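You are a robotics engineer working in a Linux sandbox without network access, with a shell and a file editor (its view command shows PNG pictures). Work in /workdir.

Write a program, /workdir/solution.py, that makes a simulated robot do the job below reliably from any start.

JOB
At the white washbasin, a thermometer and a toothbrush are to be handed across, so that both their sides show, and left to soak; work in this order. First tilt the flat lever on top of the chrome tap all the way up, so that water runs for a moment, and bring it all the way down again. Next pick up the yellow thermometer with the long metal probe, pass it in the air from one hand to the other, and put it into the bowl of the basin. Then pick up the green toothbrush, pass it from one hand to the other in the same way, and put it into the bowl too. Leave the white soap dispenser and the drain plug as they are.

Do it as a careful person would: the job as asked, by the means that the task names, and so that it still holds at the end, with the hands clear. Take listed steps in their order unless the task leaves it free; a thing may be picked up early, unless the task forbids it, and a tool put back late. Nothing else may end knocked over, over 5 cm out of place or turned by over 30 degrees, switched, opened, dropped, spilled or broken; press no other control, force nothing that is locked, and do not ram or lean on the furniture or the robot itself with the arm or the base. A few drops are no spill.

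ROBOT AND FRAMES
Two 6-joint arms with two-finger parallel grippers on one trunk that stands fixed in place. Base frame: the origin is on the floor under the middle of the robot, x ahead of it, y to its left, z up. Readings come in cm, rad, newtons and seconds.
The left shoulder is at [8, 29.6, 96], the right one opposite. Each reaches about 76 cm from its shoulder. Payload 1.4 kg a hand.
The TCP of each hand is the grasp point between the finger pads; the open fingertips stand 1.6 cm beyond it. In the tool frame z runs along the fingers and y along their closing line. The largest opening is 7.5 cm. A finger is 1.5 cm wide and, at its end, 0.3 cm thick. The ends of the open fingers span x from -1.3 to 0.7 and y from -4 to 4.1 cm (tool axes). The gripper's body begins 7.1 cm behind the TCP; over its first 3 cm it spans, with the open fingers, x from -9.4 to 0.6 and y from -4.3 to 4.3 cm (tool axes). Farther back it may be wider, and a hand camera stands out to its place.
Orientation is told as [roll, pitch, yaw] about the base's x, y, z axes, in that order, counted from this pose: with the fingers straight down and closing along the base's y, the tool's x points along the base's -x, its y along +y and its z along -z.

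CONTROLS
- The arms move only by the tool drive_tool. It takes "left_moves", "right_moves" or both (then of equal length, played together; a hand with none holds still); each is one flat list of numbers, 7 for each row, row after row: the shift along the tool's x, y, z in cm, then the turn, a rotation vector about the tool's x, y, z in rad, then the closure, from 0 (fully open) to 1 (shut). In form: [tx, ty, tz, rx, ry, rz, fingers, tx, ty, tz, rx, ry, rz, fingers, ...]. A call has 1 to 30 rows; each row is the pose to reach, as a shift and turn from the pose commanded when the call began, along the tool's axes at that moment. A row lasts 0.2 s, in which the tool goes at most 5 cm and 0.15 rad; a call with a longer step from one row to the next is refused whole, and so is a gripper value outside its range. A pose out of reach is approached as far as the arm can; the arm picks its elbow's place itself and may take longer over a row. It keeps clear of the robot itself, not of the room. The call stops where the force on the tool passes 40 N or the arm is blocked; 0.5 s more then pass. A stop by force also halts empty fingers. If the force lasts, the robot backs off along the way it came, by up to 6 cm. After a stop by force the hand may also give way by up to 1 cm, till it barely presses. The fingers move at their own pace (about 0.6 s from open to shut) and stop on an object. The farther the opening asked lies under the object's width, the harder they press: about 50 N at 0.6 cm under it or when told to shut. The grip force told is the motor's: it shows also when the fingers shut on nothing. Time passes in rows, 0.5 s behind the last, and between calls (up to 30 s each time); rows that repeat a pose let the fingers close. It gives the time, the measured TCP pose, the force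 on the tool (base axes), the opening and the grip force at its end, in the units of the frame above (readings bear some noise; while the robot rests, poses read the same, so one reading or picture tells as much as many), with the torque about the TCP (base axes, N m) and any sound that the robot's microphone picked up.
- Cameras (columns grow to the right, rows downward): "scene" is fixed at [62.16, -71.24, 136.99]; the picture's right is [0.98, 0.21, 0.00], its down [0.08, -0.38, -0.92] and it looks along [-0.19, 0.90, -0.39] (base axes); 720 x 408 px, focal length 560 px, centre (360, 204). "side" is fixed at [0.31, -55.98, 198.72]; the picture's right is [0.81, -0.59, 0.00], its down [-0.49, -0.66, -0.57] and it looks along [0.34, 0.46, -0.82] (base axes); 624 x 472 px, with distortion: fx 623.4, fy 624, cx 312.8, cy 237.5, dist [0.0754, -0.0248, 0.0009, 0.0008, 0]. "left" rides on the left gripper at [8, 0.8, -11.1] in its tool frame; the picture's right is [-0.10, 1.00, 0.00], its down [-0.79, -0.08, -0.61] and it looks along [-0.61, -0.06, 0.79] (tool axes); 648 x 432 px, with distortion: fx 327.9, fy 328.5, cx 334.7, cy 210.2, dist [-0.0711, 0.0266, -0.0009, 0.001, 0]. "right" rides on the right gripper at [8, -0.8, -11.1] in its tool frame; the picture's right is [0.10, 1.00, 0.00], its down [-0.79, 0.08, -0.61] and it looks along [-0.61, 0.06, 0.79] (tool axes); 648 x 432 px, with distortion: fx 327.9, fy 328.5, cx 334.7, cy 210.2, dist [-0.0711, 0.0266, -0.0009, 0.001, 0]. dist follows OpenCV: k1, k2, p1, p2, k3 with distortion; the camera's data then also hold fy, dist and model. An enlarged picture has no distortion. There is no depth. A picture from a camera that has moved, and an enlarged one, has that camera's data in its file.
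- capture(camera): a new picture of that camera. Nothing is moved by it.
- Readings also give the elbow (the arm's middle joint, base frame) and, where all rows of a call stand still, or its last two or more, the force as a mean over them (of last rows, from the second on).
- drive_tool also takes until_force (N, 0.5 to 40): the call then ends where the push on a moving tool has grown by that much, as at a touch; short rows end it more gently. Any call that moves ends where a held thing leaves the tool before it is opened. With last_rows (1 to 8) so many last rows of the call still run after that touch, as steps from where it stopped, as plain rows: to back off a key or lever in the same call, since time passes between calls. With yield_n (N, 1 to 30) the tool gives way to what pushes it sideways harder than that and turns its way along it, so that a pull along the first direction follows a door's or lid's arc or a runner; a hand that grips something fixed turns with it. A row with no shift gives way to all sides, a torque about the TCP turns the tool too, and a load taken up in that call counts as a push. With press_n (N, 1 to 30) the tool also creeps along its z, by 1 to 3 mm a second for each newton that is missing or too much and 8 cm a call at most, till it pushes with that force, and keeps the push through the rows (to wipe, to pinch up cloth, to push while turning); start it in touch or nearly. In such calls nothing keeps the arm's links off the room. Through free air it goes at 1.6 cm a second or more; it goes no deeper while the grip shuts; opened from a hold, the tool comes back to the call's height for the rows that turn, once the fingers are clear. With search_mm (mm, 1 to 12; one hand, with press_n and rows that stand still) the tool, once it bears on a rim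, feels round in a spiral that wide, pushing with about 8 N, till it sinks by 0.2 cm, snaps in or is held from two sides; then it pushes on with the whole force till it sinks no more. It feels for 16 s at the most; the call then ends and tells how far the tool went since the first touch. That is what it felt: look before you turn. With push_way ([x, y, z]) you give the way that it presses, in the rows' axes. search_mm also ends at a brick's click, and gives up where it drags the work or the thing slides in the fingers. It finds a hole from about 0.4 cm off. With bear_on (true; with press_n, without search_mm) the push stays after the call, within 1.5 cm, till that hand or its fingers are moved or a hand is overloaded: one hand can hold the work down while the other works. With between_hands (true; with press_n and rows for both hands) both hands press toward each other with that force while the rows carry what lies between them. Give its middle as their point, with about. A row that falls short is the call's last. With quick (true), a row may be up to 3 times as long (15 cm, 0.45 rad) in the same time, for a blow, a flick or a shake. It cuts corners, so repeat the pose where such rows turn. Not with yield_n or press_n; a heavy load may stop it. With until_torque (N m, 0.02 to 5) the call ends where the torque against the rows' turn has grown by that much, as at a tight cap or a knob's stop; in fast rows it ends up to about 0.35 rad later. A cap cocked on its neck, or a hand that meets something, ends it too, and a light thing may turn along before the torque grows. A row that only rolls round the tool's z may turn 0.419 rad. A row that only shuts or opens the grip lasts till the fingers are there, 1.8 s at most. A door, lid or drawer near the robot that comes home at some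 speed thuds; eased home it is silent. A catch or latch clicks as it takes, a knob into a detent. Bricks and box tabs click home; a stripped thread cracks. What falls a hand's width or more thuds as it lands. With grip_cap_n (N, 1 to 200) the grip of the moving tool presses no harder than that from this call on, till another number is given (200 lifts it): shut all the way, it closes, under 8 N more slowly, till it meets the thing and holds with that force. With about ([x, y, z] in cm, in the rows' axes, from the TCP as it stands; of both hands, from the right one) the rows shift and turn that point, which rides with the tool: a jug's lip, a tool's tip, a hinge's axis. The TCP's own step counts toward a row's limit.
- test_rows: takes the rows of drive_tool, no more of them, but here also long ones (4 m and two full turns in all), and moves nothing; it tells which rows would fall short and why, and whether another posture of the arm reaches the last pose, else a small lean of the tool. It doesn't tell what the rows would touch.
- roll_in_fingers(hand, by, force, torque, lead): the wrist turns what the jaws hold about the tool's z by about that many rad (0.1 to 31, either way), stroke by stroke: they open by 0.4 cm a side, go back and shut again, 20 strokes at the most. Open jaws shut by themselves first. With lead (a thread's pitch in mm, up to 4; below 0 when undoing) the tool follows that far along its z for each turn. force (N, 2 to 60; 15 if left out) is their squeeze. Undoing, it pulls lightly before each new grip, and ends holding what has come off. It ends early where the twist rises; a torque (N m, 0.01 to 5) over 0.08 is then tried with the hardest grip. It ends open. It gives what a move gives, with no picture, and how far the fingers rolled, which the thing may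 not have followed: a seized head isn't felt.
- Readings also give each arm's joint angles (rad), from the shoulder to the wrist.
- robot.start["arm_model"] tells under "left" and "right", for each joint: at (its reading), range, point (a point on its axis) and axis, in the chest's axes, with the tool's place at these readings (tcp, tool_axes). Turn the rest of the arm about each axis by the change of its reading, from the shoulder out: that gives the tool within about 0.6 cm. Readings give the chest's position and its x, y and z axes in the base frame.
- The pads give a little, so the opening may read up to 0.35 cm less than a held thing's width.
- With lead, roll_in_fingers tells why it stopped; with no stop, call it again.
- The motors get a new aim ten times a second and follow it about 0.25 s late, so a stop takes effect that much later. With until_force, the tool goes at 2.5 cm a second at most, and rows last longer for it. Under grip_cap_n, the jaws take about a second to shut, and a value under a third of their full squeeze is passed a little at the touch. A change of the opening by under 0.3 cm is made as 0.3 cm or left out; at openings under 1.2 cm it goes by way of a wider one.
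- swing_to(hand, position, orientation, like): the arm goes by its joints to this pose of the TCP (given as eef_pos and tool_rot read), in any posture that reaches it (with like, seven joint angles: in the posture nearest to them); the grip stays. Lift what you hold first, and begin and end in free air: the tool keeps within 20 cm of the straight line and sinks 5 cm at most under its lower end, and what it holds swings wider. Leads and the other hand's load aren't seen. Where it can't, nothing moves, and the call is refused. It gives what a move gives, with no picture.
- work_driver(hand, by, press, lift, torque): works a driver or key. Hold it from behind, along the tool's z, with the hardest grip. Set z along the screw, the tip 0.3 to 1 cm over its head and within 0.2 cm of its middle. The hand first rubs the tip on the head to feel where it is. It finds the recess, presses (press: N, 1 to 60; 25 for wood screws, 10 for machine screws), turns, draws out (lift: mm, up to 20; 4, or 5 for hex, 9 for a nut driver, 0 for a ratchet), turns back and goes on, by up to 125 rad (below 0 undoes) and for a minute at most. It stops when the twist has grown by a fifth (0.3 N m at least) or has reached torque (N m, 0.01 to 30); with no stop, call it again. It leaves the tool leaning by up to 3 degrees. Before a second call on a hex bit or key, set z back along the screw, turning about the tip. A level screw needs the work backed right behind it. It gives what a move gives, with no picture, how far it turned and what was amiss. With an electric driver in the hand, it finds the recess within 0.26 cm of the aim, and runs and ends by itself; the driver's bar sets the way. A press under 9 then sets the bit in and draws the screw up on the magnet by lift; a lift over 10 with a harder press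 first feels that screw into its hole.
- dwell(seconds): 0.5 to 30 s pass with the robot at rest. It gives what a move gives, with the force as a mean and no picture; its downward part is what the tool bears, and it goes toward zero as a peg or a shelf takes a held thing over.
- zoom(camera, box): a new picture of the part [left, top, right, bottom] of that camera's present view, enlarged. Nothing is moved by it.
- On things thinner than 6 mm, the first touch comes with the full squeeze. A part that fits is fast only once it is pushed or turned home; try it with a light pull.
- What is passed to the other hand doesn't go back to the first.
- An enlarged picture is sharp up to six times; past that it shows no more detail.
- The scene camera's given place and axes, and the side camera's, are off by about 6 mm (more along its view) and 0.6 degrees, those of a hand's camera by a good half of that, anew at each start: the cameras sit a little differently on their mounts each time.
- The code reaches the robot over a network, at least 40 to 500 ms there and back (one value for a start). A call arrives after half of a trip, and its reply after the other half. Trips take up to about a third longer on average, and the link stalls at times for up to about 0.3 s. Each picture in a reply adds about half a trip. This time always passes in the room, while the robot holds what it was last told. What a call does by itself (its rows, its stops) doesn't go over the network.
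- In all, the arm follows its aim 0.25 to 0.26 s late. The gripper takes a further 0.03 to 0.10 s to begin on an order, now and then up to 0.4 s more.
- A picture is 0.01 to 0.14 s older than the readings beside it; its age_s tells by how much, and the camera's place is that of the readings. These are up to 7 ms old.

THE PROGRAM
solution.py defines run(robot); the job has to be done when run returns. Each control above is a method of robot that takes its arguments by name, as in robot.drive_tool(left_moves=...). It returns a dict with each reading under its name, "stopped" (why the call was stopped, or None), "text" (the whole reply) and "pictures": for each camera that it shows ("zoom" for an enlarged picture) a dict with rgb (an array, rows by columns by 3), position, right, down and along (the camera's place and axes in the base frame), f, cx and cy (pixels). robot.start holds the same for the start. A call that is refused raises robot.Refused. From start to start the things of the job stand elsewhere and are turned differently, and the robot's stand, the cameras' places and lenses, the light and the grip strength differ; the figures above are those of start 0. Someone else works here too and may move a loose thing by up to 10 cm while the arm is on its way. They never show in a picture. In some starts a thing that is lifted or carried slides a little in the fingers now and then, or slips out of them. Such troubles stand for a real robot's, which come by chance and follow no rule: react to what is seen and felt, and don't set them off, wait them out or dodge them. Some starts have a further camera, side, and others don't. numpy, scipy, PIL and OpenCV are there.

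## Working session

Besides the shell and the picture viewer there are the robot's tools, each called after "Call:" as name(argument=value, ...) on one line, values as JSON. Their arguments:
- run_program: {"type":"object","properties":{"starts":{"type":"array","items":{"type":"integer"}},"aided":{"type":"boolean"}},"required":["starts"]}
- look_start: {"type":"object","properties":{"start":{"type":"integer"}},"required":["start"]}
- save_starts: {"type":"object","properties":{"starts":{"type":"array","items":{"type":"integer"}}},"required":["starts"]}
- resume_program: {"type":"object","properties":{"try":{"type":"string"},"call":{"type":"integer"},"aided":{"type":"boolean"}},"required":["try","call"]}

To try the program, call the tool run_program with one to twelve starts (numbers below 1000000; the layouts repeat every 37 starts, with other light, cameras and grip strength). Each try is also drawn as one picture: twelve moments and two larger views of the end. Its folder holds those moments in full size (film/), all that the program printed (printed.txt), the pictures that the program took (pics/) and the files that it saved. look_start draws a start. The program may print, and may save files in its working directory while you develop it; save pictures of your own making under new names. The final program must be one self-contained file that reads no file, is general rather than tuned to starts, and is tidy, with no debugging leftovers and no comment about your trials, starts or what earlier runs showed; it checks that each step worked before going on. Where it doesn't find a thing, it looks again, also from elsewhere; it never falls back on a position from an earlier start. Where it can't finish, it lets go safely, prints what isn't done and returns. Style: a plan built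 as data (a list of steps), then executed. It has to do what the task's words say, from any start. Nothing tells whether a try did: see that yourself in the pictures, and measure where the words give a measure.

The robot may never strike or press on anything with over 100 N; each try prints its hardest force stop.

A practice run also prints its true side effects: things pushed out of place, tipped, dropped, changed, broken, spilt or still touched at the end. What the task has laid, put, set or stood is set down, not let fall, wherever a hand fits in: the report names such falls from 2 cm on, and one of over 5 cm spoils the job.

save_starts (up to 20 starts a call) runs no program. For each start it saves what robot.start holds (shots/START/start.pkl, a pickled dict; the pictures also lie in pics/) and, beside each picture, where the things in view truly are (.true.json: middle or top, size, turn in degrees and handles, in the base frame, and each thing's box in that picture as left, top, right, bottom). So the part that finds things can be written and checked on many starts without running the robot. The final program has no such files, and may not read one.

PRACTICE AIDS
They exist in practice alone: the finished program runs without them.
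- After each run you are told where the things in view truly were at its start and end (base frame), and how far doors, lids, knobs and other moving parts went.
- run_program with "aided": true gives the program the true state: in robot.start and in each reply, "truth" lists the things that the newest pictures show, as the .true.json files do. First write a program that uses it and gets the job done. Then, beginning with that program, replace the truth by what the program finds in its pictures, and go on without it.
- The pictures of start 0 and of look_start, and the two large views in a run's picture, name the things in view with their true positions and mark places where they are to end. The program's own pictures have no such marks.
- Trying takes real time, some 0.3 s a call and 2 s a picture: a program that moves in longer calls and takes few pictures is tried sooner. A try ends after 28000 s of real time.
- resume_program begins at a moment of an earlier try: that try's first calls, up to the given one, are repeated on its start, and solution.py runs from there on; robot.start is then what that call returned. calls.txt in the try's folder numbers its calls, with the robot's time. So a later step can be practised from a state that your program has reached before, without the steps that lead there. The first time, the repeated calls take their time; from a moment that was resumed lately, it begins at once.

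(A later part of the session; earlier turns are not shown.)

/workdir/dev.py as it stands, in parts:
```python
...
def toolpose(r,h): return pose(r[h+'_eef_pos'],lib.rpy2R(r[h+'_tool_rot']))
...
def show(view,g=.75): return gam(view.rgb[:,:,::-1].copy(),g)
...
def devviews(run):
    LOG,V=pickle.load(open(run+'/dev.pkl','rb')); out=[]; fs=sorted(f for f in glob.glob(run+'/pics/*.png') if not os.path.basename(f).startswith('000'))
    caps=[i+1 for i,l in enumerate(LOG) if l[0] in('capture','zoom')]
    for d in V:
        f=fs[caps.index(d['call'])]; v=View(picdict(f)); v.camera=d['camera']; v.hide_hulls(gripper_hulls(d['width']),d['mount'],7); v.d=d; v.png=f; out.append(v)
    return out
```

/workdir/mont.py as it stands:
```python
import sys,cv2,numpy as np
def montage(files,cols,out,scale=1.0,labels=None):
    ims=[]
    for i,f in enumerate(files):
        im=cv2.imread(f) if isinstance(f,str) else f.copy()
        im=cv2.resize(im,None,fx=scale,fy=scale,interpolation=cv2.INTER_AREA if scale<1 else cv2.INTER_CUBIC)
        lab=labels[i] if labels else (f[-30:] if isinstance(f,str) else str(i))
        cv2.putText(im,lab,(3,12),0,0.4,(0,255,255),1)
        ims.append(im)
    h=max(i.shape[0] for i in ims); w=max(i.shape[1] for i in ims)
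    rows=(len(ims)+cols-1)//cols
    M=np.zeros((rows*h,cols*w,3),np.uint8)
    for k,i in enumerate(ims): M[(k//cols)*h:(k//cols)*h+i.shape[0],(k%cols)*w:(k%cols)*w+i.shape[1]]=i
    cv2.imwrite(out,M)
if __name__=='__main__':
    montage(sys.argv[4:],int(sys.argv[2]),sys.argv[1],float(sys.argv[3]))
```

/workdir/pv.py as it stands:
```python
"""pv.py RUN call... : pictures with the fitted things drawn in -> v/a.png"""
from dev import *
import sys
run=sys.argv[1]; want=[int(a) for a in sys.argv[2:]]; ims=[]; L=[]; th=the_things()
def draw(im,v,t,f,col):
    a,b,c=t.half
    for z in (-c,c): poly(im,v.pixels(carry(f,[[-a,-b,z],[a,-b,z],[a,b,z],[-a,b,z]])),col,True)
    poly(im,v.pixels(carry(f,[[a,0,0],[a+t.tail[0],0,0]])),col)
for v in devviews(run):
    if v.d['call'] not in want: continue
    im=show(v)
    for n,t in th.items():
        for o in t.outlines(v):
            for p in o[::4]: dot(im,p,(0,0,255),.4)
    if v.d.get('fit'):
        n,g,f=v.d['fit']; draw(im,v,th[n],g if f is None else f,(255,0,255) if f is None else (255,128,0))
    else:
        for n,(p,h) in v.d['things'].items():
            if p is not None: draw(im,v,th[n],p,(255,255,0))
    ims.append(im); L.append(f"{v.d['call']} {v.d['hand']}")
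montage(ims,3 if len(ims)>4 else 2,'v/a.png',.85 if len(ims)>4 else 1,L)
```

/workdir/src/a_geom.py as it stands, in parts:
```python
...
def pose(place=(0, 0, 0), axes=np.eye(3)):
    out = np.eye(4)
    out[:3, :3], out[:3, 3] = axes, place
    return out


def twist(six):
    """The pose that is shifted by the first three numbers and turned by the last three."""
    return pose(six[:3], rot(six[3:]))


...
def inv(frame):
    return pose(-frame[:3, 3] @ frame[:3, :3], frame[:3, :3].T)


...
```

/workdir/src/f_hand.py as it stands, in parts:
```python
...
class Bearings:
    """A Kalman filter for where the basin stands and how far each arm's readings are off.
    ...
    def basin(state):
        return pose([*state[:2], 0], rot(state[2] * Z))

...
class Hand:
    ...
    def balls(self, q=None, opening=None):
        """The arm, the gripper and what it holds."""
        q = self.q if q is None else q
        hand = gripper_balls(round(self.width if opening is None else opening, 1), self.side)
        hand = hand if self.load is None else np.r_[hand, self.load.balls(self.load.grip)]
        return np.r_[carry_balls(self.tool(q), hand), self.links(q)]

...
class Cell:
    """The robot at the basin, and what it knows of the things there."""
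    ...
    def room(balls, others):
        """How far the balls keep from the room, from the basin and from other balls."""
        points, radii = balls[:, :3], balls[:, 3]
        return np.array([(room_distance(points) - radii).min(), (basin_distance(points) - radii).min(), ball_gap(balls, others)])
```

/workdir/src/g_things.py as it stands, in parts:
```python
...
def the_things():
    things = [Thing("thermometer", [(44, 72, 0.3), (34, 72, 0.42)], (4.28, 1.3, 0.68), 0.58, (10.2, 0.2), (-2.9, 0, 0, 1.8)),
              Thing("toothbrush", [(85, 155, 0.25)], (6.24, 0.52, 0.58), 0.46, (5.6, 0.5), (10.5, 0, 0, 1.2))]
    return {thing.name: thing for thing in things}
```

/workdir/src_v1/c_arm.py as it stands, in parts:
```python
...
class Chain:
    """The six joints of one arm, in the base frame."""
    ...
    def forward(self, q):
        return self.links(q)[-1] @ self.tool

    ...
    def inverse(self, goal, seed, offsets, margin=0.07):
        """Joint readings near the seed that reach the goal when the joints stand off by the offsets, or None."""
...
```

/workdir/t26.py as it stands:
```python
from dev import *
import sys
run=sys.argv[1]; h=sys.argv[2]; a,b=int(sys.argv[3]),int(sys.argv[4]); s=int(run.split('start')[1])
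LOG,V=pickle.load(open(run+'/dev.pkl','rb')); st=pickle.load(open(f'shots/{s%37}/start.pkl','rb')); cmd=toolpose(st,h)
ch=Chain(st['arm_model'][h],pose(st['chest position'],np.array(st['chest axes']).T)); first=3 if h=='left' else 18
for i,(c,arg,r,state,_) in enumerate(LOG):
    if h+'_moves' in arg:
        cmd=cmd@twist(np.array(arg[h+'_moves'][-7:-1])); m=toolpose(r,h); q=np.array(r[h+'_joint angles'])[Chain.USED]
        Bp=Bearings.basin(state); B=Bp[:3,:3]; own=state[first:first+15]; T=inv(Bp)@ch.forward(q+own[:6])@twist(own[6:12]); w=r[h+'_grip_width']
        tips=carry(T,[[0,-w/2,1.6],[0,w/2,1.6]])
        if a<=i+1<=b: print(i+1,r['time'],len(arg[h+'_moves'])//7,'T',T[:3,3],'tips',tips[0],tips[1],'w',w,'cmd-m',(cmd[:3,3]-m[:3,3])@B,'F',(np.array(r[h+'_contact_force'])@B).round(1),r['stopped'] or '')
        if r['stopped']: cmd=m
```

```bash
cd /workdir && ls runs/012_start64 runs/012_start64/film; cat runs/012_start64/printed.txt | head -30; sed -n 30,45p runs/012_start64/calls.txt | cut -c1-200; sed -n 110,200p runs/012_start64/dbg.txt | cut -c1-200
```

```text
runs/012_start64:
calls.txt
dbg.txt
dev.pkl
film
film.png
pics
printed.txt
solution.py

runs/012_start64/film:
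00_0s.png
01_29s.png
02_57s.png
03_91s.png
04_121s.png
05_163s.png
06_220s.png
07_284s.png
08_362s.png
09_448s.png
10_588s.png
11_699s.png
Not done: handing the toothbrush across into the bowl, taking the hands away (the toothbrush couldn't be picked up).
30 61.2 s capture
31 64.8 s drive_tool
32 66.1 s drive_tool
33 67.5 s drive_tool
34 69.5 s drive_tool
35 69.6 s capture
36 78.9 s drive_tool
37 81.6 s drive_tool
38 83.8 s drive_tool
39 85.2 s drive_tool
40 85.2 s capture
41 90.5 s drive_tool
42 90.6 s capture
43 93.3 s drive_tool
44 93.4 s capture
45 96.9 s drive_tool
  look 95 left 0235 42 at [-9.13 35.19 95.92] step [-0.02 -0.05  0.04] [ 0.  0. -0.]
    spot toothbrush [-19.8   4.2  76.5] -64 v0.1 err [ 0.87 -1.6  -0.09] yaw 177 tilt 88
  plan_pick 3.8s ('[-3.4 -0.1  0.8] x[-0.83 -0.13 -0.54] z[ 0.54  0.09 -0.84]', np.float64(3.2))
  look 97 left 2 3 at [-22.69   9.62  82.88] step [0. 0. 0.] [0. 0. 0.]
    spot thermometer [-25.    1.5  77.1] -74 v4.2 err [-0.14 -0.98  0.2 ] yaw -0 tilt 175
    spot toothbrush [-18.1   0.1  76.4] 118 v0.9 err [ 0.06 -0.8   0.12] yaw -1 tilt 88
  close_in left False
  plan_pick 1.0s ('[ 3.5 -0.   0.7] x[ 0.74  0.   -0.67] z[-0.67  0.   -0.74]', np.float64(3.2))
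  look 99 left 2 8 at [-21.33   6.82  81.52] step [-0.   -0.    0.01] [ 0.  0. -0.]
    spot thermometer [-25.1   1.6  77.2] -74 v4.6 err [-0.22 -0.85  0.3 ] yaw -0 tilt 175
  close_in left False
  look 101 right 12346 51 at [-32.94   0.09 105.61] step [ 0.02  0.04 -0.02] [-0.1  0.1 -0.1]
  grip 103 left 7.5 -> 7.5 0.1 at [-9.11 35.12 95.97] moved [-0.04 -0.08  0.06] F [ 0.3 -0.7  1.3]
  look 104 left 0235 41 at [-9.05 35.26 95.9 ] step [0.15 0.06 0.03] [-0.   0.2 -0.1]
    spot toothbrush [-19.6   3.7  76.4] -65 v0.1 err [ 1.03 -2.11 -0.17] yaw 176 tilt 88
  plan_pick 1.4s ('[-3.4 -0.1  0.9] x[-0.84  0.06 -0.54] z[ 0.54  0.09 -0.83]', np.float64(3.2))
  look 106 left 2 2 at [-22.53   9.27  82.77] step [-0. -0.  0.] [ 0.  0. -0.]
    spot thermometer [-25.1   1.8  77.1] -74 v4.7 err [-0.19 -0.66  0.12] yaw -0 tilt 175
    spot toothbrush [-18.1   0.3  76.4] 118 v0.7 err [ 0.02 -0.58  0.05] yaw -1 tilt 88
  close_in left False
  RAISED Setback("the toothbrush couldn't be picked up") 
STEP make_safe call 106 t 261.3
  grip 108 left 7.5 -> 7.5 0.0 at [-9.07 35.2  95.91] moved [ 0.    0.08 -0.01] F [ 0.1 -1.6 -0.4]
STEP pick_up toothbrush call 108 t 267.9
  plan_pick 1.0s ('[3.5 0.  0.9] x[ 0.74  0.   -0.67] z[-0.67 -0.   -0.74]', np.float64(3.2))
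  look 110 left 2 8 at [-20.97   7.18  81.94] step [-0. -0.  0.] [ 0.  0. -0.]
    spot thermometer [-24.8   1.9  77.2] -74 v5.3 err [ 0.03 -0.63  0.33] yaw -0 tilt 175
  close_in left False
  look 112 right 12346 53 at [-33.03   0.17 105.74] step [0.04 0.06 0.04] [-0.1  0.1 -0.1]
  grip 114 left 7.5 -> 7.47 0.1 at [-8.99 35.02 95.96] moved [-0.03 -0.01  0.  ] F [-0.7  0.8 -0.3]
  look 115 left 0235 41 at [-9.03 34.99 96.06] step [-0.06 -0.03 -0.08] [-0.  -0.1  0. ]
    spot toothbrush [-19.9   4.2  76.5] -64 v0.2 err [ 0.83 -1.58 -0.05] yaw 177 tilt 88
  plan_pick 6.4s ('[-3.4 -0.1  0.8] x[-0.84  0.06 -0.54] z[ 0.54  0.09 -0.83]', np.float64(3.2))
  look 117 left 2 5 at [-22.98   9.6   82.81] step [-0. -0.  0.] [ 0.  0. -0.]
    spot thermometer [-25.1   1.7  77.1] -74 v5.4 err [-0.19 -0.77  0.16] yaw 0 tilt 175
    spot toothbrush [-19.5   2.8  76.4] -62 v0.1 err [ 1.26 -3.01  0.03] yaw 179 tilt 88
  close_in left False
  plan_pick 1.8s ('[-3.4 -0.1  1. ] x[-0.84  0.06 -0.54] z[ 0.54  0.09 -0.83]', np.float64(3.2))
  look 119 left 2 4 at [-22.98   8.56  82.45] step [-0. -0.  0.] [ 0.  0. -0.]
    spot thermometer [-25.1   1.7  77.2] -74 v5.8 err [-0.25 -0.75  0.23] yaw -0 tilt 175
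  close_in left False
  look 121 right 12346 53 at [-33.04   0.01 106.07] step [-0.02  0.02  0.01] [-0.1 -0.  -0. ]
  grip 123 left 7.5 -> 7.49 0.1 at [-9.   35.   95.98] moved [-0.03 -0.02  0.  ] F [-0.8 -0.3 -0.8]
  look 124 left 0235 41 at [-8.99 35.05 95.96] step [0.06 0.01 0.01] [0. 0. 0.]
    spot toothbrush [-19.8   4.1  76.5] -64 v0.2 err [ 0.86 -1.68 -0.08] yaw 177 tilt 88
  plan_pick 4.1s ('[-3.4 -0.1  0.7] x[-0.84  0.06 -0.54] z[ 0.54  0.09 -0.83]', np.float64(3.2))
  look 126 left 2 7 at [-22.86   9.52  82.8 ] step [-0. -0.  0.] [ 0.  0. -0.]
    spot thermometer [-25.1   1.8  77. ] -74 v5.9 err [-0.27 -0.68  0.12] yaw -0 tilt 175
  close_in left False
  look 128 right 12346 51 at [-32.98  -0.04 105.87] step [ 0.02 -0.07 -0.03] [ 0.1 -0.   0.1]
  grip 130 left 7.5 -> 7.5 0.1 at [-9.11 35.05 96.  ] moved [-0.03 -0.02  0.  ] F [-0.1 -0.   0.4]
  look 131 left 0235 42 at [-9.12 35.04 95.99] step [-0.   -0.01  0.01] [-0. -0. -0.]
    spot toothbrush [-19.9   4.4  76.5] -63 v0.2 err [ 0.83 -1.38  0.04] yaw 178 tilt 88
  plan_pick 5.4s ('[-3.3  0.1  1.2] x[-0.9  -0.22 -0.37] z[ 0.4  -0.12 -0.91]', np.float64(3.2))
  look 133 left  0 at [-21.11   9.53  83.64] step [0. 0. 0.] [0. 0. 0.]
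    spot thermometer [-25.2   1.7  77.1] -74 v6.4 err [-0.32 -0.75  0.19] yaw -0 tilt 175
  close_in left False
  look 135 right 12346 52 at [-33.    -0.01 105.83] step [ 0.01 -0.06 -0.02] [ 0.1 -0.   0. ]
  grip 137 left 7.5 -> 7.5 0.1 at [-9.11 35.13 95.97] moved [-0.05  0.05 -0.01] F [-0.6 -1.8 -0.6]
  look 138 left 0235 43 at [-9.12 35.11 95.91] step [-0.   -0.01  0.06] [0.1 0.1 0. ]
    spot toothbrush [-19.8   4.3  76.5] -64 v0.1 err [ 0.82 -1.5  -0.09] yaw 177 tilt 88
  plan_pick 5.8s ('[-3.4 -0.1  0.8] x[-0.83 -0.13 -0.54] z[ 0.54  0.09 -0.84]', np.float64(3.2))
  look 140 left 2 3 at [-22.72   9.75  82.89] step [0. 0. 0.] [0. 0. 0.]
    spot thermometer [-25.    1.7  77.1] -74 v6.9 err [-0.13 -0.76  0.13] yaw -0 tilt 175
  close_in left False
  RAISED Setback("the toothbrush couldn't be picked up") 
STEP make_safe call 140 t 361.9
  grip 142 left 7.5 -> 7.5 0.1 at [-9.07 34.94 95.99] moved [-0.01 -0.06  0.01] F [-1.3 -0.1 -0.3]
STEP pick_up toothbrush call 142 t 369.2
  look 144 right 123456 62 at [-33.08   0.07 105.95] step [0.05 0.03 0.02] [-0.1  0.1 -0. ]
  look 146 left 0235 43 at [-9.09 35.04 95.96] step [-0.1  -0.01 -0.03] [-0.  -0.1 -0. ]
    spot toothbrush [-20.1   4.6  76.4] -60 v0.2 err [ 0.72 -1.13  0.01] yaw -179 tilt 88
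  plan_pick 1.4s ('[-3.2  0.1  1.4] x[-0.93 -0.04 -0.37] z[ 0.37 -0.1  -0.92]', np.float64(3.2))
  look 148 left 0 5 at [-21.79   9.54  83.56] step [-0. -0.  0.] [ 0.  0. -0.]
    spot thermometer [-25.    1.4  77.1] -74 v7.0 err [-0.15 -1.05  0.26] yaw 0 tilt 175
  close_in left False
  look 150 right 12346 52 at [-33.01   0.16 105.97] step [-0.06  0.05 -0.03] [ 0.  -0.1 -0.1]
  grip 152 left 7.5 -> 7.47 0.0 at [-9.09 35.06 96.02] moved [-0.01  0.02 -0.  ] F [-0.1 -2.  -0.1]
  look 153 left 0235 43 at [-9.05 35.11 95.98] step [0.06 0.03 0.02] [-0.   0.2 -0. ]
    spot toothbrush [-19.8   4.   76.4] -63 v0.1 err [ 0.89 -1.8  -0.16] yaw 178 tilt 88
  plan_pick 2.0s ('[-3.4 -0.1  1. ] x[-0.83 -0.13 -0.54] z[ 0.54  0.09 -0.84]', np.float64(3.2))
  look 155 left 2 0 at [-22.47   9.55  83.02] step [0. 0. 0.] [0. 0. 0.]
    spot thermometer [-25.    1.7  77. ] -74 v7.5 err [-0.16 -0.82  0.13] yaw -0 tilt 175
  close_in left False
  look 157 right 12346 52 at [-33.    -0.09 105.98] step [-0.01 -0.05 -0.03] [ 0.1 -0.   0.1]
  grip 159 left 7.5 -> 7.5 0.0 at [-9.02 34.96 95.9 ] moved [-0.    0.   -0.07] F [-0.7 -0.3 -0.6]
  look 160 left 0235 43 at [-9.04 34.99 96.02] step [-0.01 -0.01 -0.12] [-0.1 -0.2  0. ]
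    spot toothbrush [-19.8   4.3  76.5] -64 v0.2 err [ 0.85 -1.58 -0.03] yaw 177 tilt 88
  plan_pick 8.2s ('[-3.4 -0.1  0.8] x[-0.83 -0.13 -0.54] z[ 0.54  0.09 -0.84]', np.float64(3.2))
  look 162 left 2 6 at [-22.73   9.86  82.85] step [0. 0. 0.] [0. 0. 0.]
    spot thermometer [-24.9   1.6  77.2] -74 v8.2 err [-0.05 -0.84  0.24] yaw 0 tilt 175
```

```bash
cd /workdir && python3 pv.py runs/012_start64 35 76 81 83 90 97 && cat dev.py | head -70
```

```text
import glob,pickle,os,json,time
import numpy as np
np.set_printoptions(precision=2,suppress=True,linewidth=200)
for _f in sorted(glob.glob('/workdir/src/[a-y]_*.py')): exec(compile(open(_f).read(),_f,'exec'))
import lib
from lib import gam
from mont import montage
def picdict(png):
    p=json.load(open(png[:-4]+'.json')); p['rgb']=cv2.imread(png)[:,:,::-1].copy(); return p
def toolpose(r,h): return pose(r[h+'_eef_pos'],lib.rpy2R(r[h+'_tool_rot']))
def truebasin(s):
    F=lib.tapframe(s); return pose(F.o,F.R)
def show(view,g=.75): return gam(view.rgb[:,:,::-1].copy(),g)
def poly(im,P,col=(0,255,0),closed=False): cv2.polylines(im,[np.round(np.clip(P,-4000,4000)*8).astype(np.int32)],closed,col,1,cv2.LINE_AA,3)
def dot(im,p,col=(0,0,255),r=2): cv2.circle(im,tuple(int(x) for x in np.round(np.clip(p,-4000,4000)*8)),int(r*8),col,1,cv2.LINE_AA,3)
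def devviews(run):
    LOG,V=pickle.load(open(run+'/dev.pkl','rb')); out=[]; fs=sorted(f for f in glob.glob(run+'/pics/*.png') if not os.path.basename(f).startswith('000'))
    caps=[i+1 for i,l in enumerate(LOG) if l[0] in('capture','zoom')]
    for d in V:
        f=fs[caps.index(d['call'])]; v=View(picdict(f)); v.camera=d['camera']; v.hide_hulls(gripper_hulls(d['width']),d['mount'],7); v.d=d; v.png=f; out.append(v)
    return out
```

View /workdir/v/a.png

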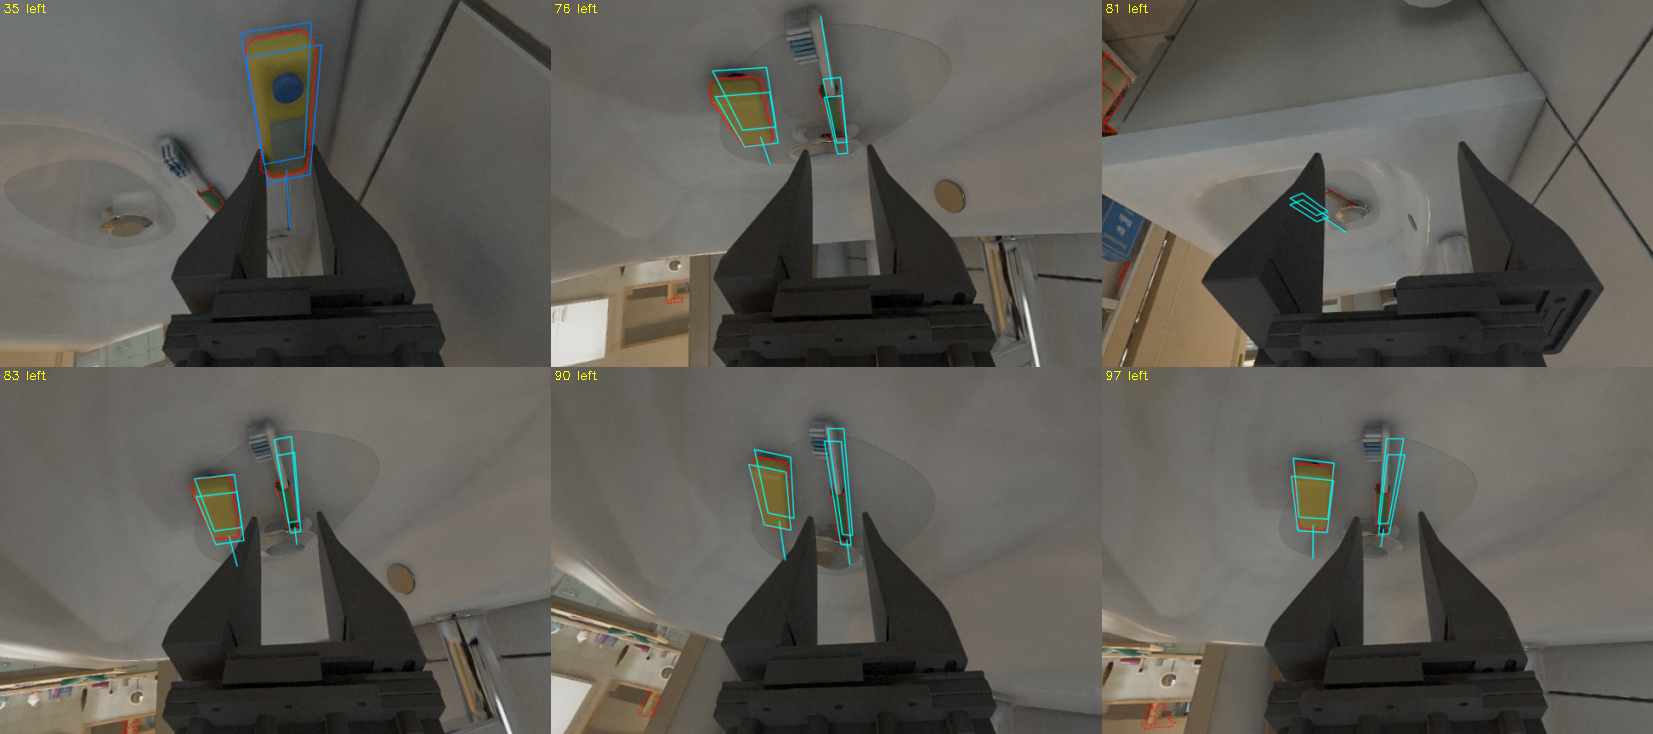

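```bash
cd /workdir && cat runs/012_start52/dbg.txt | cut -c1-220 | sed -n 24,110p; python3 t26.py runs/012_start52 left 30 37;  python3 t26.py runs/012_start52 right 68 80
```

```text
  look 23 left 0235 32 at [-9.69 34.65 96.02] step [-0.26 -0.64  0.06] [-1.6  0.6  2.8]
    spot thermometer [ 1.7 21.  86.4] -81 v1.7 err [ 0.08 -0.27  0.07] yaw -1 tilt 1
    spot toothbrush [-2.9 15.5 86.3] 89 v1.6 err [ 0.15 -0.43 -0.33] yaw -1 tilt 0
  look 25 left 0123 40 at [-4.07 22.06 97.86] step [ 0.01 -0.09  0.01] [ 0.3  0.3 -0.3]
    spot thermometer [ 1.7 21.4 86.4] -80 v1.7 err [0.15 0.07 0.04] yaw -0 tilt 1
    spot toothbrush [-2.9 15.9 86.3] 90 v1.7 err [ 0.14 -0.08 -0.31] yaw -0 tilt 0
STEP pick_up thermometer call 25 t 59.0
  plan_pick 1.5s ('[-2.7 -0.2  1.4] x[-0.74  0.13 -0.66] z[ 0.67  0.14 -0.73]', np.float64(4.2))
  look 27 left 235 32 at [-0.48 27.77 92.2 ] step [-0.09 -0.15  0.03] [-0.2 -0.1  0.3]
    spot thermometer [ 1.7 20.9 86.3] -81 v2.4 err [ 0.11 -0.37 -0.03] yaw -1 tilt 1
    spot toothbrush [-3.  15.9 86.3] 90 v1.9 err [ 0.06 -0.09 -0.34] yaw -0 tilt 0
  look 30 left 235 29 at [ 0.55 25.41 90.08] step [ 0.06  0.17 -0.14] [-0.2 -0.2  0.1]
    spot thermometer [ 1.6 20.9 86.4] -81 v3.2 err [-0.02 -0.4   0.04] yaw -1 tilt 1
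    spot toothbrush [-3.2 15.3 86.3] 89 v2.1 err [-0.07 -0.67 -0.33] yaw -1 tilt 0
  close_in left True
  grip 33 left 1.9 -> 2.64 54.4 at [ 1.04 23.33 87.54] moved [ 0.04 -0.01 -0.11] F [-0.8  3.5  2.1]
  take_up left True
  look 35 left 23 17 at [-1.14 23.48 90.64] step [0. 0. 0.] [0. 0. 0.]
    fit hand 1.00 [-0.29 -0.05 -0.01] [-11.  -0.  -0.] err [-0.01 -0.22  0.18] yaw -0 tilt 2
STEP pass_across thermometer call 35 t 80.2
  plan_pass 0.6s [-21.1   4.5  95. ] x[-0.95  0.32  0.  ] z[-0.32 -0.95 -0.  ]
   ! 36 stopped in row 10 (left hand): the held thing left the tool; the commanded pose is now the measured one ['stopped in row 10 (left hand): the held thing left the tool; the commanded pose is now the measured one']
  RAISED Setback('the thermometer slipped out of the fingers') 
STEP make_safe call 36 t 91.2
  grip 38 left 7.5 -> 7.5 0.0 at [-8.91 35.16 96.15] moved [0.06 0.1  0.11] F [-1.   0.4 -2.2]
STEP pick_up thermometer call 38 t 96.3
  look 40 right 12456 54 at [-33.02  -0.07 105.73] step [-0.01 -0.06 -0.08] [0.  0.1 0.1]
    spot toothbrush [-2.6 15.7 86.3] 90 v2.8 err [ 0.46 -0.23 -0.34] yaw -0 tilt 0
  look 42 left 0235 41 at [-8.98 35.08 96.1 ] step [ 0.13 -0.04 -0.06] [-0.1 -0.1 -0.1]
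    spot thermometer [-19.3   4.2  76.5] -74 v0.1 err [-0.02 -1.28 -0.27] yaw -3 tilt 2
    spot toothbrush [-3.  15.4 86.3] 90 v3.2 err [ 0.09 -0.57 -0.32] yaw -0 tilt 0
  plan_pick 1.2s ('[-2.5 -0.1  0.8] x[-0.84  0.06 -0.54] z[ 0.54  0.09 -0.83]', np.float64(4.8))
  look 44 left 0 7 at [-20.35   9.36  82.87] step [ 0.   -0.01  0.01] [-0.  0. -0.]
    spot thermometer [-19.6   5.1  77. ] -70 v0.1 err [-0.06 -0.24  1.12] yaw 1 tilt 2
  close_in left False
  plan_pick 1.5s ('[-2.4 -0.1  0.8] x[-0.93  0.04 -0.37] z[ 0.37  0.1  -0.92]', np.float64(4.8))
  look 46 left 02 9 at [-21.82   9.77  82.93] step [ 0.01  0.17 -0.03] [-0.4 -0.1  0.2]
    spot thermometer [-19.5   5.2  76.7] 109 v0.0 err [-3.33  9.48  0.37] yaw 180 tilt 2
  close_in left False
  plan_pick 1.1s ('[ 2.3 -0.   0.8] x[ 0.93 -0.   -0.37] z[-0.37  0.   -0.93]', np.float64(4.8))
  look 48 left 0 9 at [-21.1    9.47  83.04] step [ 0.12 -0.15  0.08] [ 0.  -0.   0.1]
    spot thermometer [-19.5   5.5  76.9] 109 v0.2 err [-3.34  9.76  0.62] yaw -180 tilt 2
  look 50 left 0 7 at [-20.54   8.71  80.63] step [-0. -0.  0.] [ 0.  0. -0.]
    spot thermometer [-19.4   5.4  76.9] 109 v0.2 err [-3.3   9.65  0.68] yaw -180 tilt 2
  close_in left True
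  grip 53 left 1.9 -> 2.52 56.0 at [-20.05   7.31  77.85] moved [ 0.15 -0.18  0.01] F [-2.2  7.   2.4]
  take_up left True
  look 55 left  0 at [-20.93   7.08  79.25] step [0. 0. 0.] [0. 0. 0.]
    fit hand 1.00 [-0.12  0.01  0.01] [ 1. -0. -0.] err [-4.08  9.41  1.64] yaw 180 tilt 7
STEP pass_across thermometer call 55 t 131.6
  plan_pass 0.6s [-21.9   4.1  95. ] x[-0.92  0.38  0.  ] z[-0.38 -0.92 -0.  ]
  look 58 left 7 9 at [-21.85   4.16  94.48] step [0. 0. 0.] [0. 0. 0.]
    fit hand 1.00 [ 0.   -0.   -0.06] [-1. -1.  1.] err [-6.78  7.7   0.77] yaw 178 tilt 91
  look 60 right 012467 55 at [-25.55  -1.62  93.99] step [-0.15 -0.09  0.51] [0.2 0.3 0.3]
    fit offer 1.00 [ 0.1  -0.59 -0.61] [ 1.  0. -1.] err [-7.18  7.31  0.13] yaw 179 tilt 91
  look 62 right  0 at [-23.15  -1.35  94.12] step [-0.01  0.    0.01] [0. 0. 0.]
    fit offer 0.93 [ 0.22 -0.5  -0.63] [ 1. -1. -1.] err [-7.2   7.5   0.16] yaw 178 tilt 91
  look 64 right  0 at [-20.03  -0.22  93.82] step [-0.01  0.    0.  ] [-0. -0.  0.]
    fit offer 0.93 [ 0.04 -0.49 -0.33] [ 2.  0. -1.] err [-6.96  7.49  0.15] yaw 179 tilt 91
  grip 65 right 1.9 -> 2.5 54.9 at [-19.96  -0.17  93.79] moved [ 0.08  0.05 -0.03] F [-1.7 -0.1  0.8]
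  grip 66 left 5.0 -> 5.0 0.0 at [-21.74   4.17  94.5 ] moved [-0.   -0.    0.13] F [ 1.2 -2.9 -2.6]
  grip 68 right 0 -> 2.5 54.5 at [-19.92  -0.1   93.42] moved [ 0.02  0.11 -0.37] F [-2.5 -0.3  1.2]
STEP lay_in_bowl thermometer call 68 t 170.4
  grip 70 left 7.5 -> 7.5 0.0 at [-8.94 35.14 96.16] moved [0.07 0.07 0.08] F [-0.6  0.9 -0.7]
  look 71 right 12467 48 at [-19.97  -0.3   93.22] step [-0.26 -0.19 -0.16] [-0.1 -0.1 -0.1]
    fit hand 1.00 [-0.12  0.04  0.19] [-1.  0. -0.] err [-6.84  7.18  0.04] yaw 179 tilt 91
  plan_lay 3.9s [-25.   -5.1  76.6] x[ 0.    1.   -0.02] z[0.   0.02 1.  ]
  look 73 right 02 9 at [-25.14  -6.58  81.76] step [ 0.1   0.24 -0.17] [ 0.  0. -0.]
    fit hand 1.00 [ 0.09 -0.03 -0.09] [-0.  0. -0.] err [ 0.1  10.04 -0.15] yaw -179 tilt 179
   ! 77 None ['heard: click']
  grip 77 right 4.0 -> 4.0 0.0 at [-24.77  -7.49  78.83] moved [ 0.08 -0.04 -0.18] F [-0.6  1.1  2. ]
  look 79 right 02 8 at [-24.91  -4.73  84.42] step [-0. -0.  0.] [-0. -0. -0.]
    spot thermometer [-24.1  -5.3  77. ] 89 v0.1 err [ 0.47  9.55 -0.9 ] yaw 180 tilt 172
STEP pick_up toothbrush call 79 t 202.9
  grip 81 right 7.5 -> 7.5 0.0 at [-33.07   0.23 105.58] moved [-0.09  0.15 -0.07] F [ 1.4 -0.6 -0.2]
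  plan_pick 1.1s ('[3.4 0.1 1.3] x[ 0.84 -0.06 -0.54] z[-0.54 -0.09 -0.83]', np.float64(3.2))
  look 83 left 023 30 at [-3.65 22.45 92.6 ] step [ 0.27 -0.11 -0.18] [ 0.3 -0.1  0.5]
    spot thermometer [-25.   -5.   77.1] -91 v0.4 err [-0.61 -0.32 -0.1 ] yaw 0 tilt 172
    spot toothbrush [-3.1 16.  86.3] 89 v3.9 err [ 0.01  0.03 -0.32] yaw -1 tilt 0
  look 87 left 023 30 at [-3.22 20.86 90.04] step [-0.1   0.29  0.16] [ 0.   0.1 -0.3]
    spot thermometer [-24.5  -4.5  77.4] -92 v0.9 err [-0.19  0.14  0.19] yaw -1 tilt 172
    spot toothbrush [-3.  15.8 86.3] 89 v4.4 err [ 0.09 -0.12 -0.32] yaw -1 tilt 0
  close_in left True
  grip 90 left 0 -> 1.04 55.7 at [-3.11 19.07 87.33] moved [-0.2   0.1  -0.15] F [0.4 0.8 3.5]
  take_up left True
  look 92 left 023 34 at [-3.21 18.92 90.39] step [-0.05 -0.02  0.18] [0.1 0.1 0.1]
    fit hand 0.90 [ 0.46 -0.03  0.07] [ 2. -1.  0.] err [ 0.22  0.07 -0.15] yaw -0 tilt 2
31 74.3 7 T [ 1.01 23.36 87.72] tips [-0.65 22.02 86.15] [ 3.43 22.67 86.93] w 4.2 cmd-m [-0.03 -0.38 -0.36] F [-1.1  3.6  1.5] 
32 76.2 5 T [ 0.99 23.36 87.66] tips [-0.64 22.02 86.09] [ 3.41 22.7  86.87] w 4.18 cmd-m [-0.73  0.72 -1.63] F [-0.9  1.5  2.5] 
33 77.9 4 T [ 1.03 23.36 87.55] tips [ 0.15 22.14 86.13] [ 2.71 22.58 86.62] w 2.64 cmd-m [-0.73  0.74 -1.53] F [-0.8  3.5  2.1] 
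34 80.2 7 T [-1.15 23.5  90.65] tips [-2.03 22.3  89.21] [ 0.53 22.74 89.69] w 2.64 cmd-m [ 0.01 -0.29  0.89] F [ 0.   0.6 -3.2] 
36 91.2 30 T [-10.11  18.02  90.35] tips [-10.01  16.83  89.28] [-10.01  16.83  89.28] w 0.0 cmd-m [-11.11 -13.38   3.65] F [ 0.6 -0.4  0.4] stopped in row 10 (left hand): the held thing left the tool; the commanded pose is now the measured one
37 94.2 10 T [-8.97 35.08 96.05] tips [-8.84 34.59 94.53] [-8.84 34.59 94.53] w 0.0 cmd-m [ 0.19 -0.01  0.47] F [-0.6  0.4 -2.1] 
68 170.4 4 T [-19.92  -0.1   93.42] tips [-18.41   0.34  92.14] [-18.35   0.34  94.63] w 2.5 cmd-m [ 0.01 -0.44 -0.17] F [-2.5 -0.3  1.2] 
72 192.1 28 T [-25.39  -6.75  81.69] tips [-26.66  -7.56  80.32] [-24.16  -7.54  80.27] w 2.5 cmd-m [-0.28 -0.39  0.06] F [ 1.3 -1.3  0.1] 
74 195.0 3 T [-24.69  -7.45  80.64] tips [-25.92  -8.28  79.26] [-23.42  -8.3   79.3 ] w 2.5 cmd-m [-0.53 -0.64 -0.28] F [ 4.1 -0.7 -0.4] 
75 196.2 2 T [-25.19  -7.16  80.42] tips [-26.45  -7.98  79.05] [-23.95  -7.99  79.04] w 2.5 cmd-m [-0.62 -0.46 -0.39] F [ 1.1 -0.2  1.4] 
76 198.5 7 T [-24.86  -7.44  79.02] tips [-26.11  -8.27  77.65] [-23.61  -8.27  77.66] w 2.5 cmd-m [-0.53 -0.46 -1.04] F [ 4.7 -0.1  2.3] 
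77 200.4 4 T [-24.79  -7.49  78.84] tips [-26.77  -8.32  77.45] [-22.77  -8.32  77.5 ] w 4.0 cmd-m [-0.56 -0.39 -0.83] F [-0.6  1.1  2. ] 
78 202.9 8 T [-24.93  -4.72  84.43] tips [-26.92  -5.55  83.06] [-22.92  -5.54  83.06] w 4.0 cmd-m [ 0.02 -0.45  1.22] F [ 0.9  0.2 -2.2] 
80 209.6 21 T [-32.99   0.09 105.66] tips [-32.02  -1.91 104.39] [-32.01   2.09 104.39] w 4.0 cmd-m [-0.55 -0.25  0.34] F [ 3.  -2.6  2.4] 
```

```bash
cd /workdir && cat runs/012_start56/dbg.txt | cut -c1-220 | sed -n 24,70p; grep -l "left the tool" runs/*/dbg.txt; ls runs | wc -l
```

```text
  look 22 left 0235 38 at [-9.24 35.14 95.64] step [ 0.23 -0.36  0.22] [1.6 1.2 1.8]
    spot toothbrush [-2.5 10.3 86.3] 91 v0.4 err [ 0.07 -0.51 -0.33] yaw 0 tilt 0
  look 24 left 0123 39 at [-3.62 22.13 98.04] step [ 0.19  0.32 -0.03] [0.4 0.6 0.1]
    spot thermometer [ 2.9 16.8 86.4] -90 v1.6 err [-0.04  0.03  0.01] yaw 1 tilt 2
    spot toothbrush [-2.6 10.8 86.3] 91 v0.9 err [-0.03 -0.09 -0.32] yaw 0 tilt 0
STEP pick_up thermometer call 24 t 61.1
  plan_pick 1.0s ('[-2.5 -0.4  1.6] x[-0.85  0.03 -0.52] z[ 0.5   0.33 -0.8 ]', np.float64(3.8))
  look 26 left 023 35 at [ 0.42 22.3  92.85] step [ 0.1  -0.08 -0.09] [ 0.3 -0.2  0.4]
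    spot thermometer [ 2.9 17.  86.4] -90 v2.2 err [-0.03  0.2  -0.  ] yaw 1 tilt 2
    spot toothbrush [-2.6 10.3 86.3] 91 v1.2 err [-0.03 -0.58 -0.32] yaw -0 tilt 0
  look 29 left 023 35 at [ 1.68 20.82 90.33] step [0.03 0.07 0.03] [-0.1 -0.2  0.1]
    spot thermometer [ 2.8 16.9 86.4] -90 v2.7 err [-0.09  0.1   0.02] yaw 1 tilt 2
  close_in left True
  grip 32 left 1.9 -> 2.6 48.7 at [ 2.66 19.07 87.84] moved [ 0.07 -0.15  0.16] F [-1.9  1.6  3. ]
  take_up left True
  look 34 left 023 34 at [ 0.64 20.12 90.76] step [0.   0.07 0.12] [-0.1 -0.   0.1]
    fit hand 0.97 [-0.1  -0.1  -0.14] [-9.  1. -2.] err [0.1  0.29 0.2 ] yaw 1 tilt 7
STEP pass_across thermometer call 34 t 84.0
  plan_pass 0.3s [-21.4   4.6  92. ] x[-0.97  0.22  0.04] z[-0.22 -0.97 -0.02]
  look 37 left 0267 32 at [-21.38   4.48  91.83] step [-0.03 -0.25  0.1 ] [-2.3  1.   0.1]
    fit hand 0.99 [-0.36 -0.05  0.06] [1. 1. 1.] err [-0.37  0.88  0.27] yaw -1 tilt 93
  look 39 right 01247 41 at [-26.32  -1.04  91.44] step [ 0.34 -0.16  0.31] [-0.3  0.6  0. ]
    fit offer 1.00 [ 0.61  0.34 -0.47] [ 2. -2. -0.] err [-0.27  0.15  0.07] yaw 1 tilt 93
  look 41 right  0 at [-22.88  -1.57  91.09] step [-0.  0.  0.] [-0.  0.  0.]
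    fit offer 0.97 [ 0.38  0.38 -0.59] [ 2. -2. -1.] err [-0.52  0.22  0.08] yaw 1 tilt 93
   ! 42 None ['the right forearm leant on something, up to 5 N']
   ! 43 None ['the right forearm leant on something, up to 5 N']
   ! 44 None ['the right forearm leant on something, up to 8 N']
  look 45 right  0 at [-20.05  -0.6   91.64] step [-0.01  0.    0.01] [-0.  0.  0.]
    fit offer 0.86 [ 0.82  0.17 -0.09] [ 2. -1. -1.] err [0.22 0.24 0.2 ] yaw 0 tilt 93
   ! 46 None ['the right forearm leant on something, up to 8 N']
  grip 46 right 1.9 -> 2.55 47.4 at [-20.03  -0.63  91.58] moved [ 0.02 -0.03 -0.06] F [-4.   1.8  4.3]
   ! 47 None ['the right forearm leant on something, up to 8 N']
  grip 47 left 5.0 -> 5.08 0.0 at [-21.27   4.58  92.05] moved [0.02 0.06 0.  ] F [-2.2  1.9  2. ]
   ! 48 None ['the right forearm leant on something, up to 9 N']
   ! 49 None ['the right forearm leant on something, up to 8 N']
  grip 49 right 0 -> 2.55 47.0 at [-20.08  -0.64  91.52] moved [-0.05 -0.01 -0.06] F [-2.7  1.7  1.3]
STEP lay_in_bowl thermometer call 49 t 130.9
   ! 50 None ['the right forearm leant on something, up to 6 N']
  grip 51 left 7.5 -> 7.5 0.0 at [-9.   35.08 96.07] moved [0.06 0.02 0.06] F [ 0.5 -1.3 -0.8]
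  look 52 right 012467 51 at [-20.47  -0.79  91.81] step [-0.02  0.26 -0.42] [ 0.5 -0.1  0.3]
    fit hand 1.00 [ 0.06 -0.04  0.23] [-3.  0. -0.] err [-0.1   0.1   0.27] yaw 0 tilt 90
  plan_lay 3.6s [-25.    5.1  76.6] x[-0.   -1.   -0.02] z[-0.   -0.02  1.  ]
  look 55 right 02 17 at [-25.84   3.25  82.54] step [-0.17 -0.51  0.1 ] [-0.1 -0.3  0.2]
    fit hand 1.00 [ 0.02  0.02 -0.02] [-0.  0.  0.] err [0.04 0.12 0.18] yaw -0 tilt 176
  grip 59 right 4.0 -> 4.05 0.1 at [-25.01   3.18  78.78] moved [ 0.01 -0.   -0.06] F [0.4 1.1 0.1]
  look 61 right 012 26 at [-24.99   5.29  84.78] step [-0.03  0.11  0.38] [-0.1 -0.2  0.4]
runs/012_start52/dbg.txt
runs/012_start64/dbg.txt
41
```

```bash
cd /workdir && cat > cr.py <<'E'
"""cr.py RUN call:x0,y0,x1,y1 ... : enlarged crops -> v/a.png"""
from dev import *
import sys
ims=[];L=[];cache={}
run=None
for a in sys.argv[1:]:
    if a.startswith('runs'): run=a; continue
    c,b=a.split(':'); x0,y0,x1,y1=map(int,b.split(','))
    if run not in cache: cache[run]=devviews(run)
    v=[v for v in cache[run] if v.d['call']==int(c)][0]
    im=show(v,.7)[y0:y1,x0:x1]; k=min(520/im.shape[1],430/im.shape[0]); im=cv2.resize(im,None,fx=k,fy=k,interpolation=cv2.INTER_CUBIC)
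    out=np.zeros((432,522,3),np.uint8); out[:im.shape[0],:im.shape[1]]=im; ims.append(out); L.append(c)
montage(ims,3,'v/a.png',1,L)
E
python3 cr.py runs/012_start64 76:170,0,420,210 81:200,180,360,300 67:150,0,500,290 runs/012_start52 42:180,170,360,310 44:190,0,450,220 46:190,0,450,220
```

```text
(no output)
```

View /workdir/v/a.png

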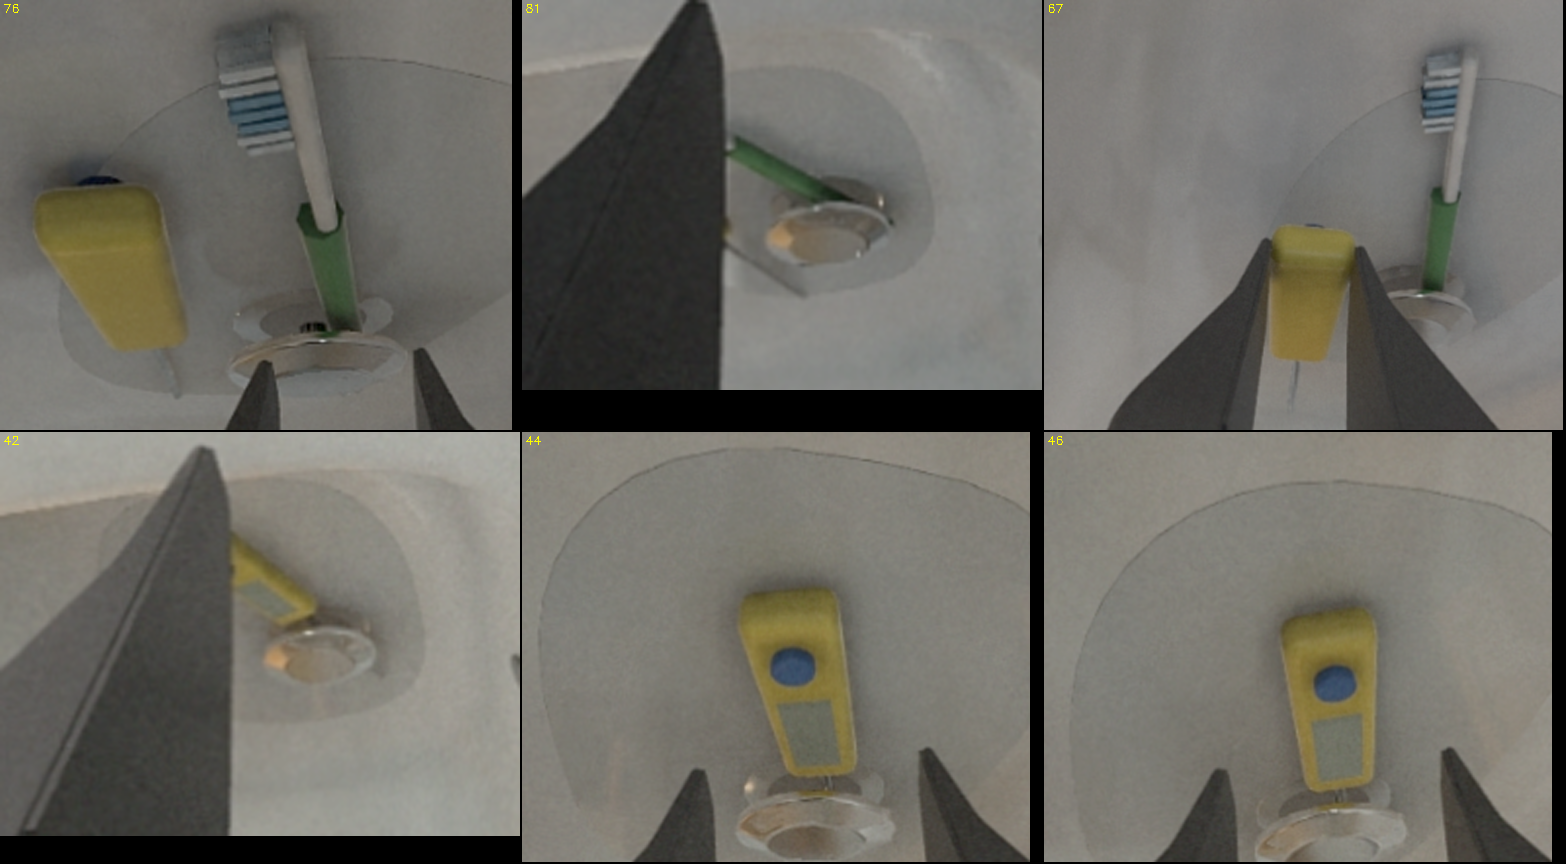

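```bash
cd /workdir && cat > t32.py <<'E'
"""t32.py RUN HAND CALL: the load's clearance along the commanded rows of one call"""
from dev import *
import sys
run=sys.argv[1]; h=sys.argv[2]; want=int(sys.argv[3]); s=int(run.split('start')[1])
LOG,V=pickle.load(open(run+'/dev.pkl','rb')); st=pickle.load(open(f'shots/{s%37}/start.pkl','rb')); cmd=toolpose(st,h)
ch=Chain(st['arm_model'][h],pose(st['chest position'],np.array(st['chest axes']).T)); first=3 if h=='left' else 18; th=the_things(); side=1 if h=='left' else -1
q=np.array(st[h+'_joint angles'])[Chain.USED]
for i,(c,arg,r,state,_) in enumerate(LOG):
    if h+'_moves' in arg:
        rows=np.reshape(arg[h+'_moves'],(-1,7))
        if i+1==want:
            v=[d for d in V if d['call']<want][-1]; Bp=Bearings.basin(state); own=state[first:first+15]
            n,_,f=v['fit']; grip=inv(v['tool'])@f
            lying=np.concatenate([th[m].balls(p) for m,(p,_) in v['things'].items() if p is not None])
            for row in rows:
                q=ch.inverse(cmd@twist(row[:6]),q,0,0); T=inv(Bp)@ch.forward(q+own[:6])@twist(own[6:12])
                b=th[n].balls(T@grip)
                print(T[:3,3],'z',T[:3,2],'load',Cell.room(b,lying),'ends',b[0,:3],b[-1,:3])
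        cmd=cmd@twist(rows[-1,:6]); q=np.array(r[h+'_joint angles'])[Chain.USED]
        if r['stopped']: cmd=toolpose(r,h)
E
python3 t32.py runs/012_start64 left 36 | head -12; ls -d runs/*start64 runs/*start52; grep -n -A14 "STEP pick_up thermo" runs/011_start64/dbg.txt | cut -c1-200
```

```text
[-0.83 20.   91.22] z [ 0.27 -0.38 -0.88] load [4.91 3.15 3.83] ends [-1.43 25.5  89.53] [ 0.29  7.49 89.86]
[-2.24 19.15 91.24] z [ 0.26 -0.39 -0.88] load [4.15 3.06 2.86] ends [-3.05 24.59 89.44] [-0.79  6.66 90.14]
[-3.68 18.34 91.28] z [ 0.25 -0.4  -0.88] load [3.62 3.01 2.15] ends [-4.7  23.71 89.39] [-1.89  5.87 90.4 ]
[-5.15 17.55 91.32] z [ 0.24 -0.41 -0.88] load [3.4  2.95 2.04] ends [-6.38 22.85 89.35] [-3.02  5.12 90.66]
[-6.64 16.78 91.53] z [ 0.22 -0.43 -0.88] load [3.51 3.04 2.4 ] ends [-8.07 22.   89.48] [-4.17  4.41 91.09]
[-8.15 16.04 91.85] z [ 0.21 -0.44 -0.87] load [3.74 3.23 3.57] ends [-9.79 21.16 89.71] [-5.33  3.73 91.63]
[-9.07 15.61 92.04] z [ 0.2  -0.45 -0.87] load [3.28 3.37 4.44] ends [-10.84  20.67  89.87] [-6.05  3.35 91.94]
[-9.53 15.4  92.14] z [ 0.2  -0.45 -0.87] load [3.05 3.43 4.84] ends [-11.36  20.43  89.95] [-6.41  3.16 92.09]
[-9.68 15.33 92.17] z [ 0.19 -0.46 -0.87] load [2.98 3.46 4.98] ends [-11.54  20.35  89.97] [-6.53  3.1  92.14]
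[-9.7  13.87 91.03] z [ 0.17 -0.51 -0.85] load [3.16 4.12 4.44] ends [-11.9   18.64  88.6 ] [-6.01  1.81 91.65]
[-10.09  12.43  90.3 ] z [ 0.14 -0.56 -0.82] load [3.33 4.5  4.61] ends [-12.59  16.96  87.71] [-5.96  0.55 91.47]
[-10.49  11.06  89.68] z [ 0.11 -0.6  -0.79] load [3.41 4.47 4.94] ends [-13.27  15.35  86.97] [-5.93 -0.59 91.34]
runs/011_start64
runs/012_start52
runs/012_start64
29:STEP pick_up thermometer call 23 t 47.8
30-  plan_pick 1.0s ('[ 1.5 -0.4  1.6] x[-0.92 -0.01 -0.4 ] z[ 0.37  0.34 -0.86]', np.float64(3.8))
31-  look 25 left 023 30 at [ 0.58 23.61 93.08] step [ 0.15 -0.28  0.03] [ 0.2 -0.5  0.7]
32-    spot thermometer [ 3.1 22.9 86.4] -94 v2.2 err [0.01 0.24 0.07] yaw 0 tilt 2
33-  look 27 left 023 33 at [ 1.67 22.57 90.5 ] step [-0.08  0.02  0.07] [ 0. -0. -0.]
34-    spot thermometer [ 3.  22.9 86.4] -94 v2.4 err [-0.01  0.23  0.05] yaw -0 tilt 2
35-  close_in left True
36-  grip 29 left 0 -> 2.58 52.6 at [ 2.78 20.9  87.93] moved [ 0.23 -0.24  0.13] F [-1.7  2.   2.3]
37-  take_up left True
38-  look 31 left 023 29 at [ 0.79 21.21 90.64] step [0.07 0.17 0.07] [-0.3  0.1 -0.1]
39-    fit hand 1.00 [ 0.24  0.08 -0.12] [-14.   2.  -4.] err [-0.02  0.12  0.18] yaw 0 tilt 2
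40-STEP pass_across thermometer call 31 t 61.4
41-  plan_pass 0.5s ('[-18.6   6.   92. ] x[-0.93  0.36  0.06] z[-0.36 -0.93 -0.03]', 28)
42-  look 34 left 02467 36 at [-18.67   6.03  91.93] step [ 0.17 -0.63  0.06] [-0.4  1.2 -0. ]
43-    fit hand 1.00 [-0.14 -0.09  0.11] [0. 1. 1.] err [-0.16  0.35  0.2 ] yaw -1 tilt 104
```

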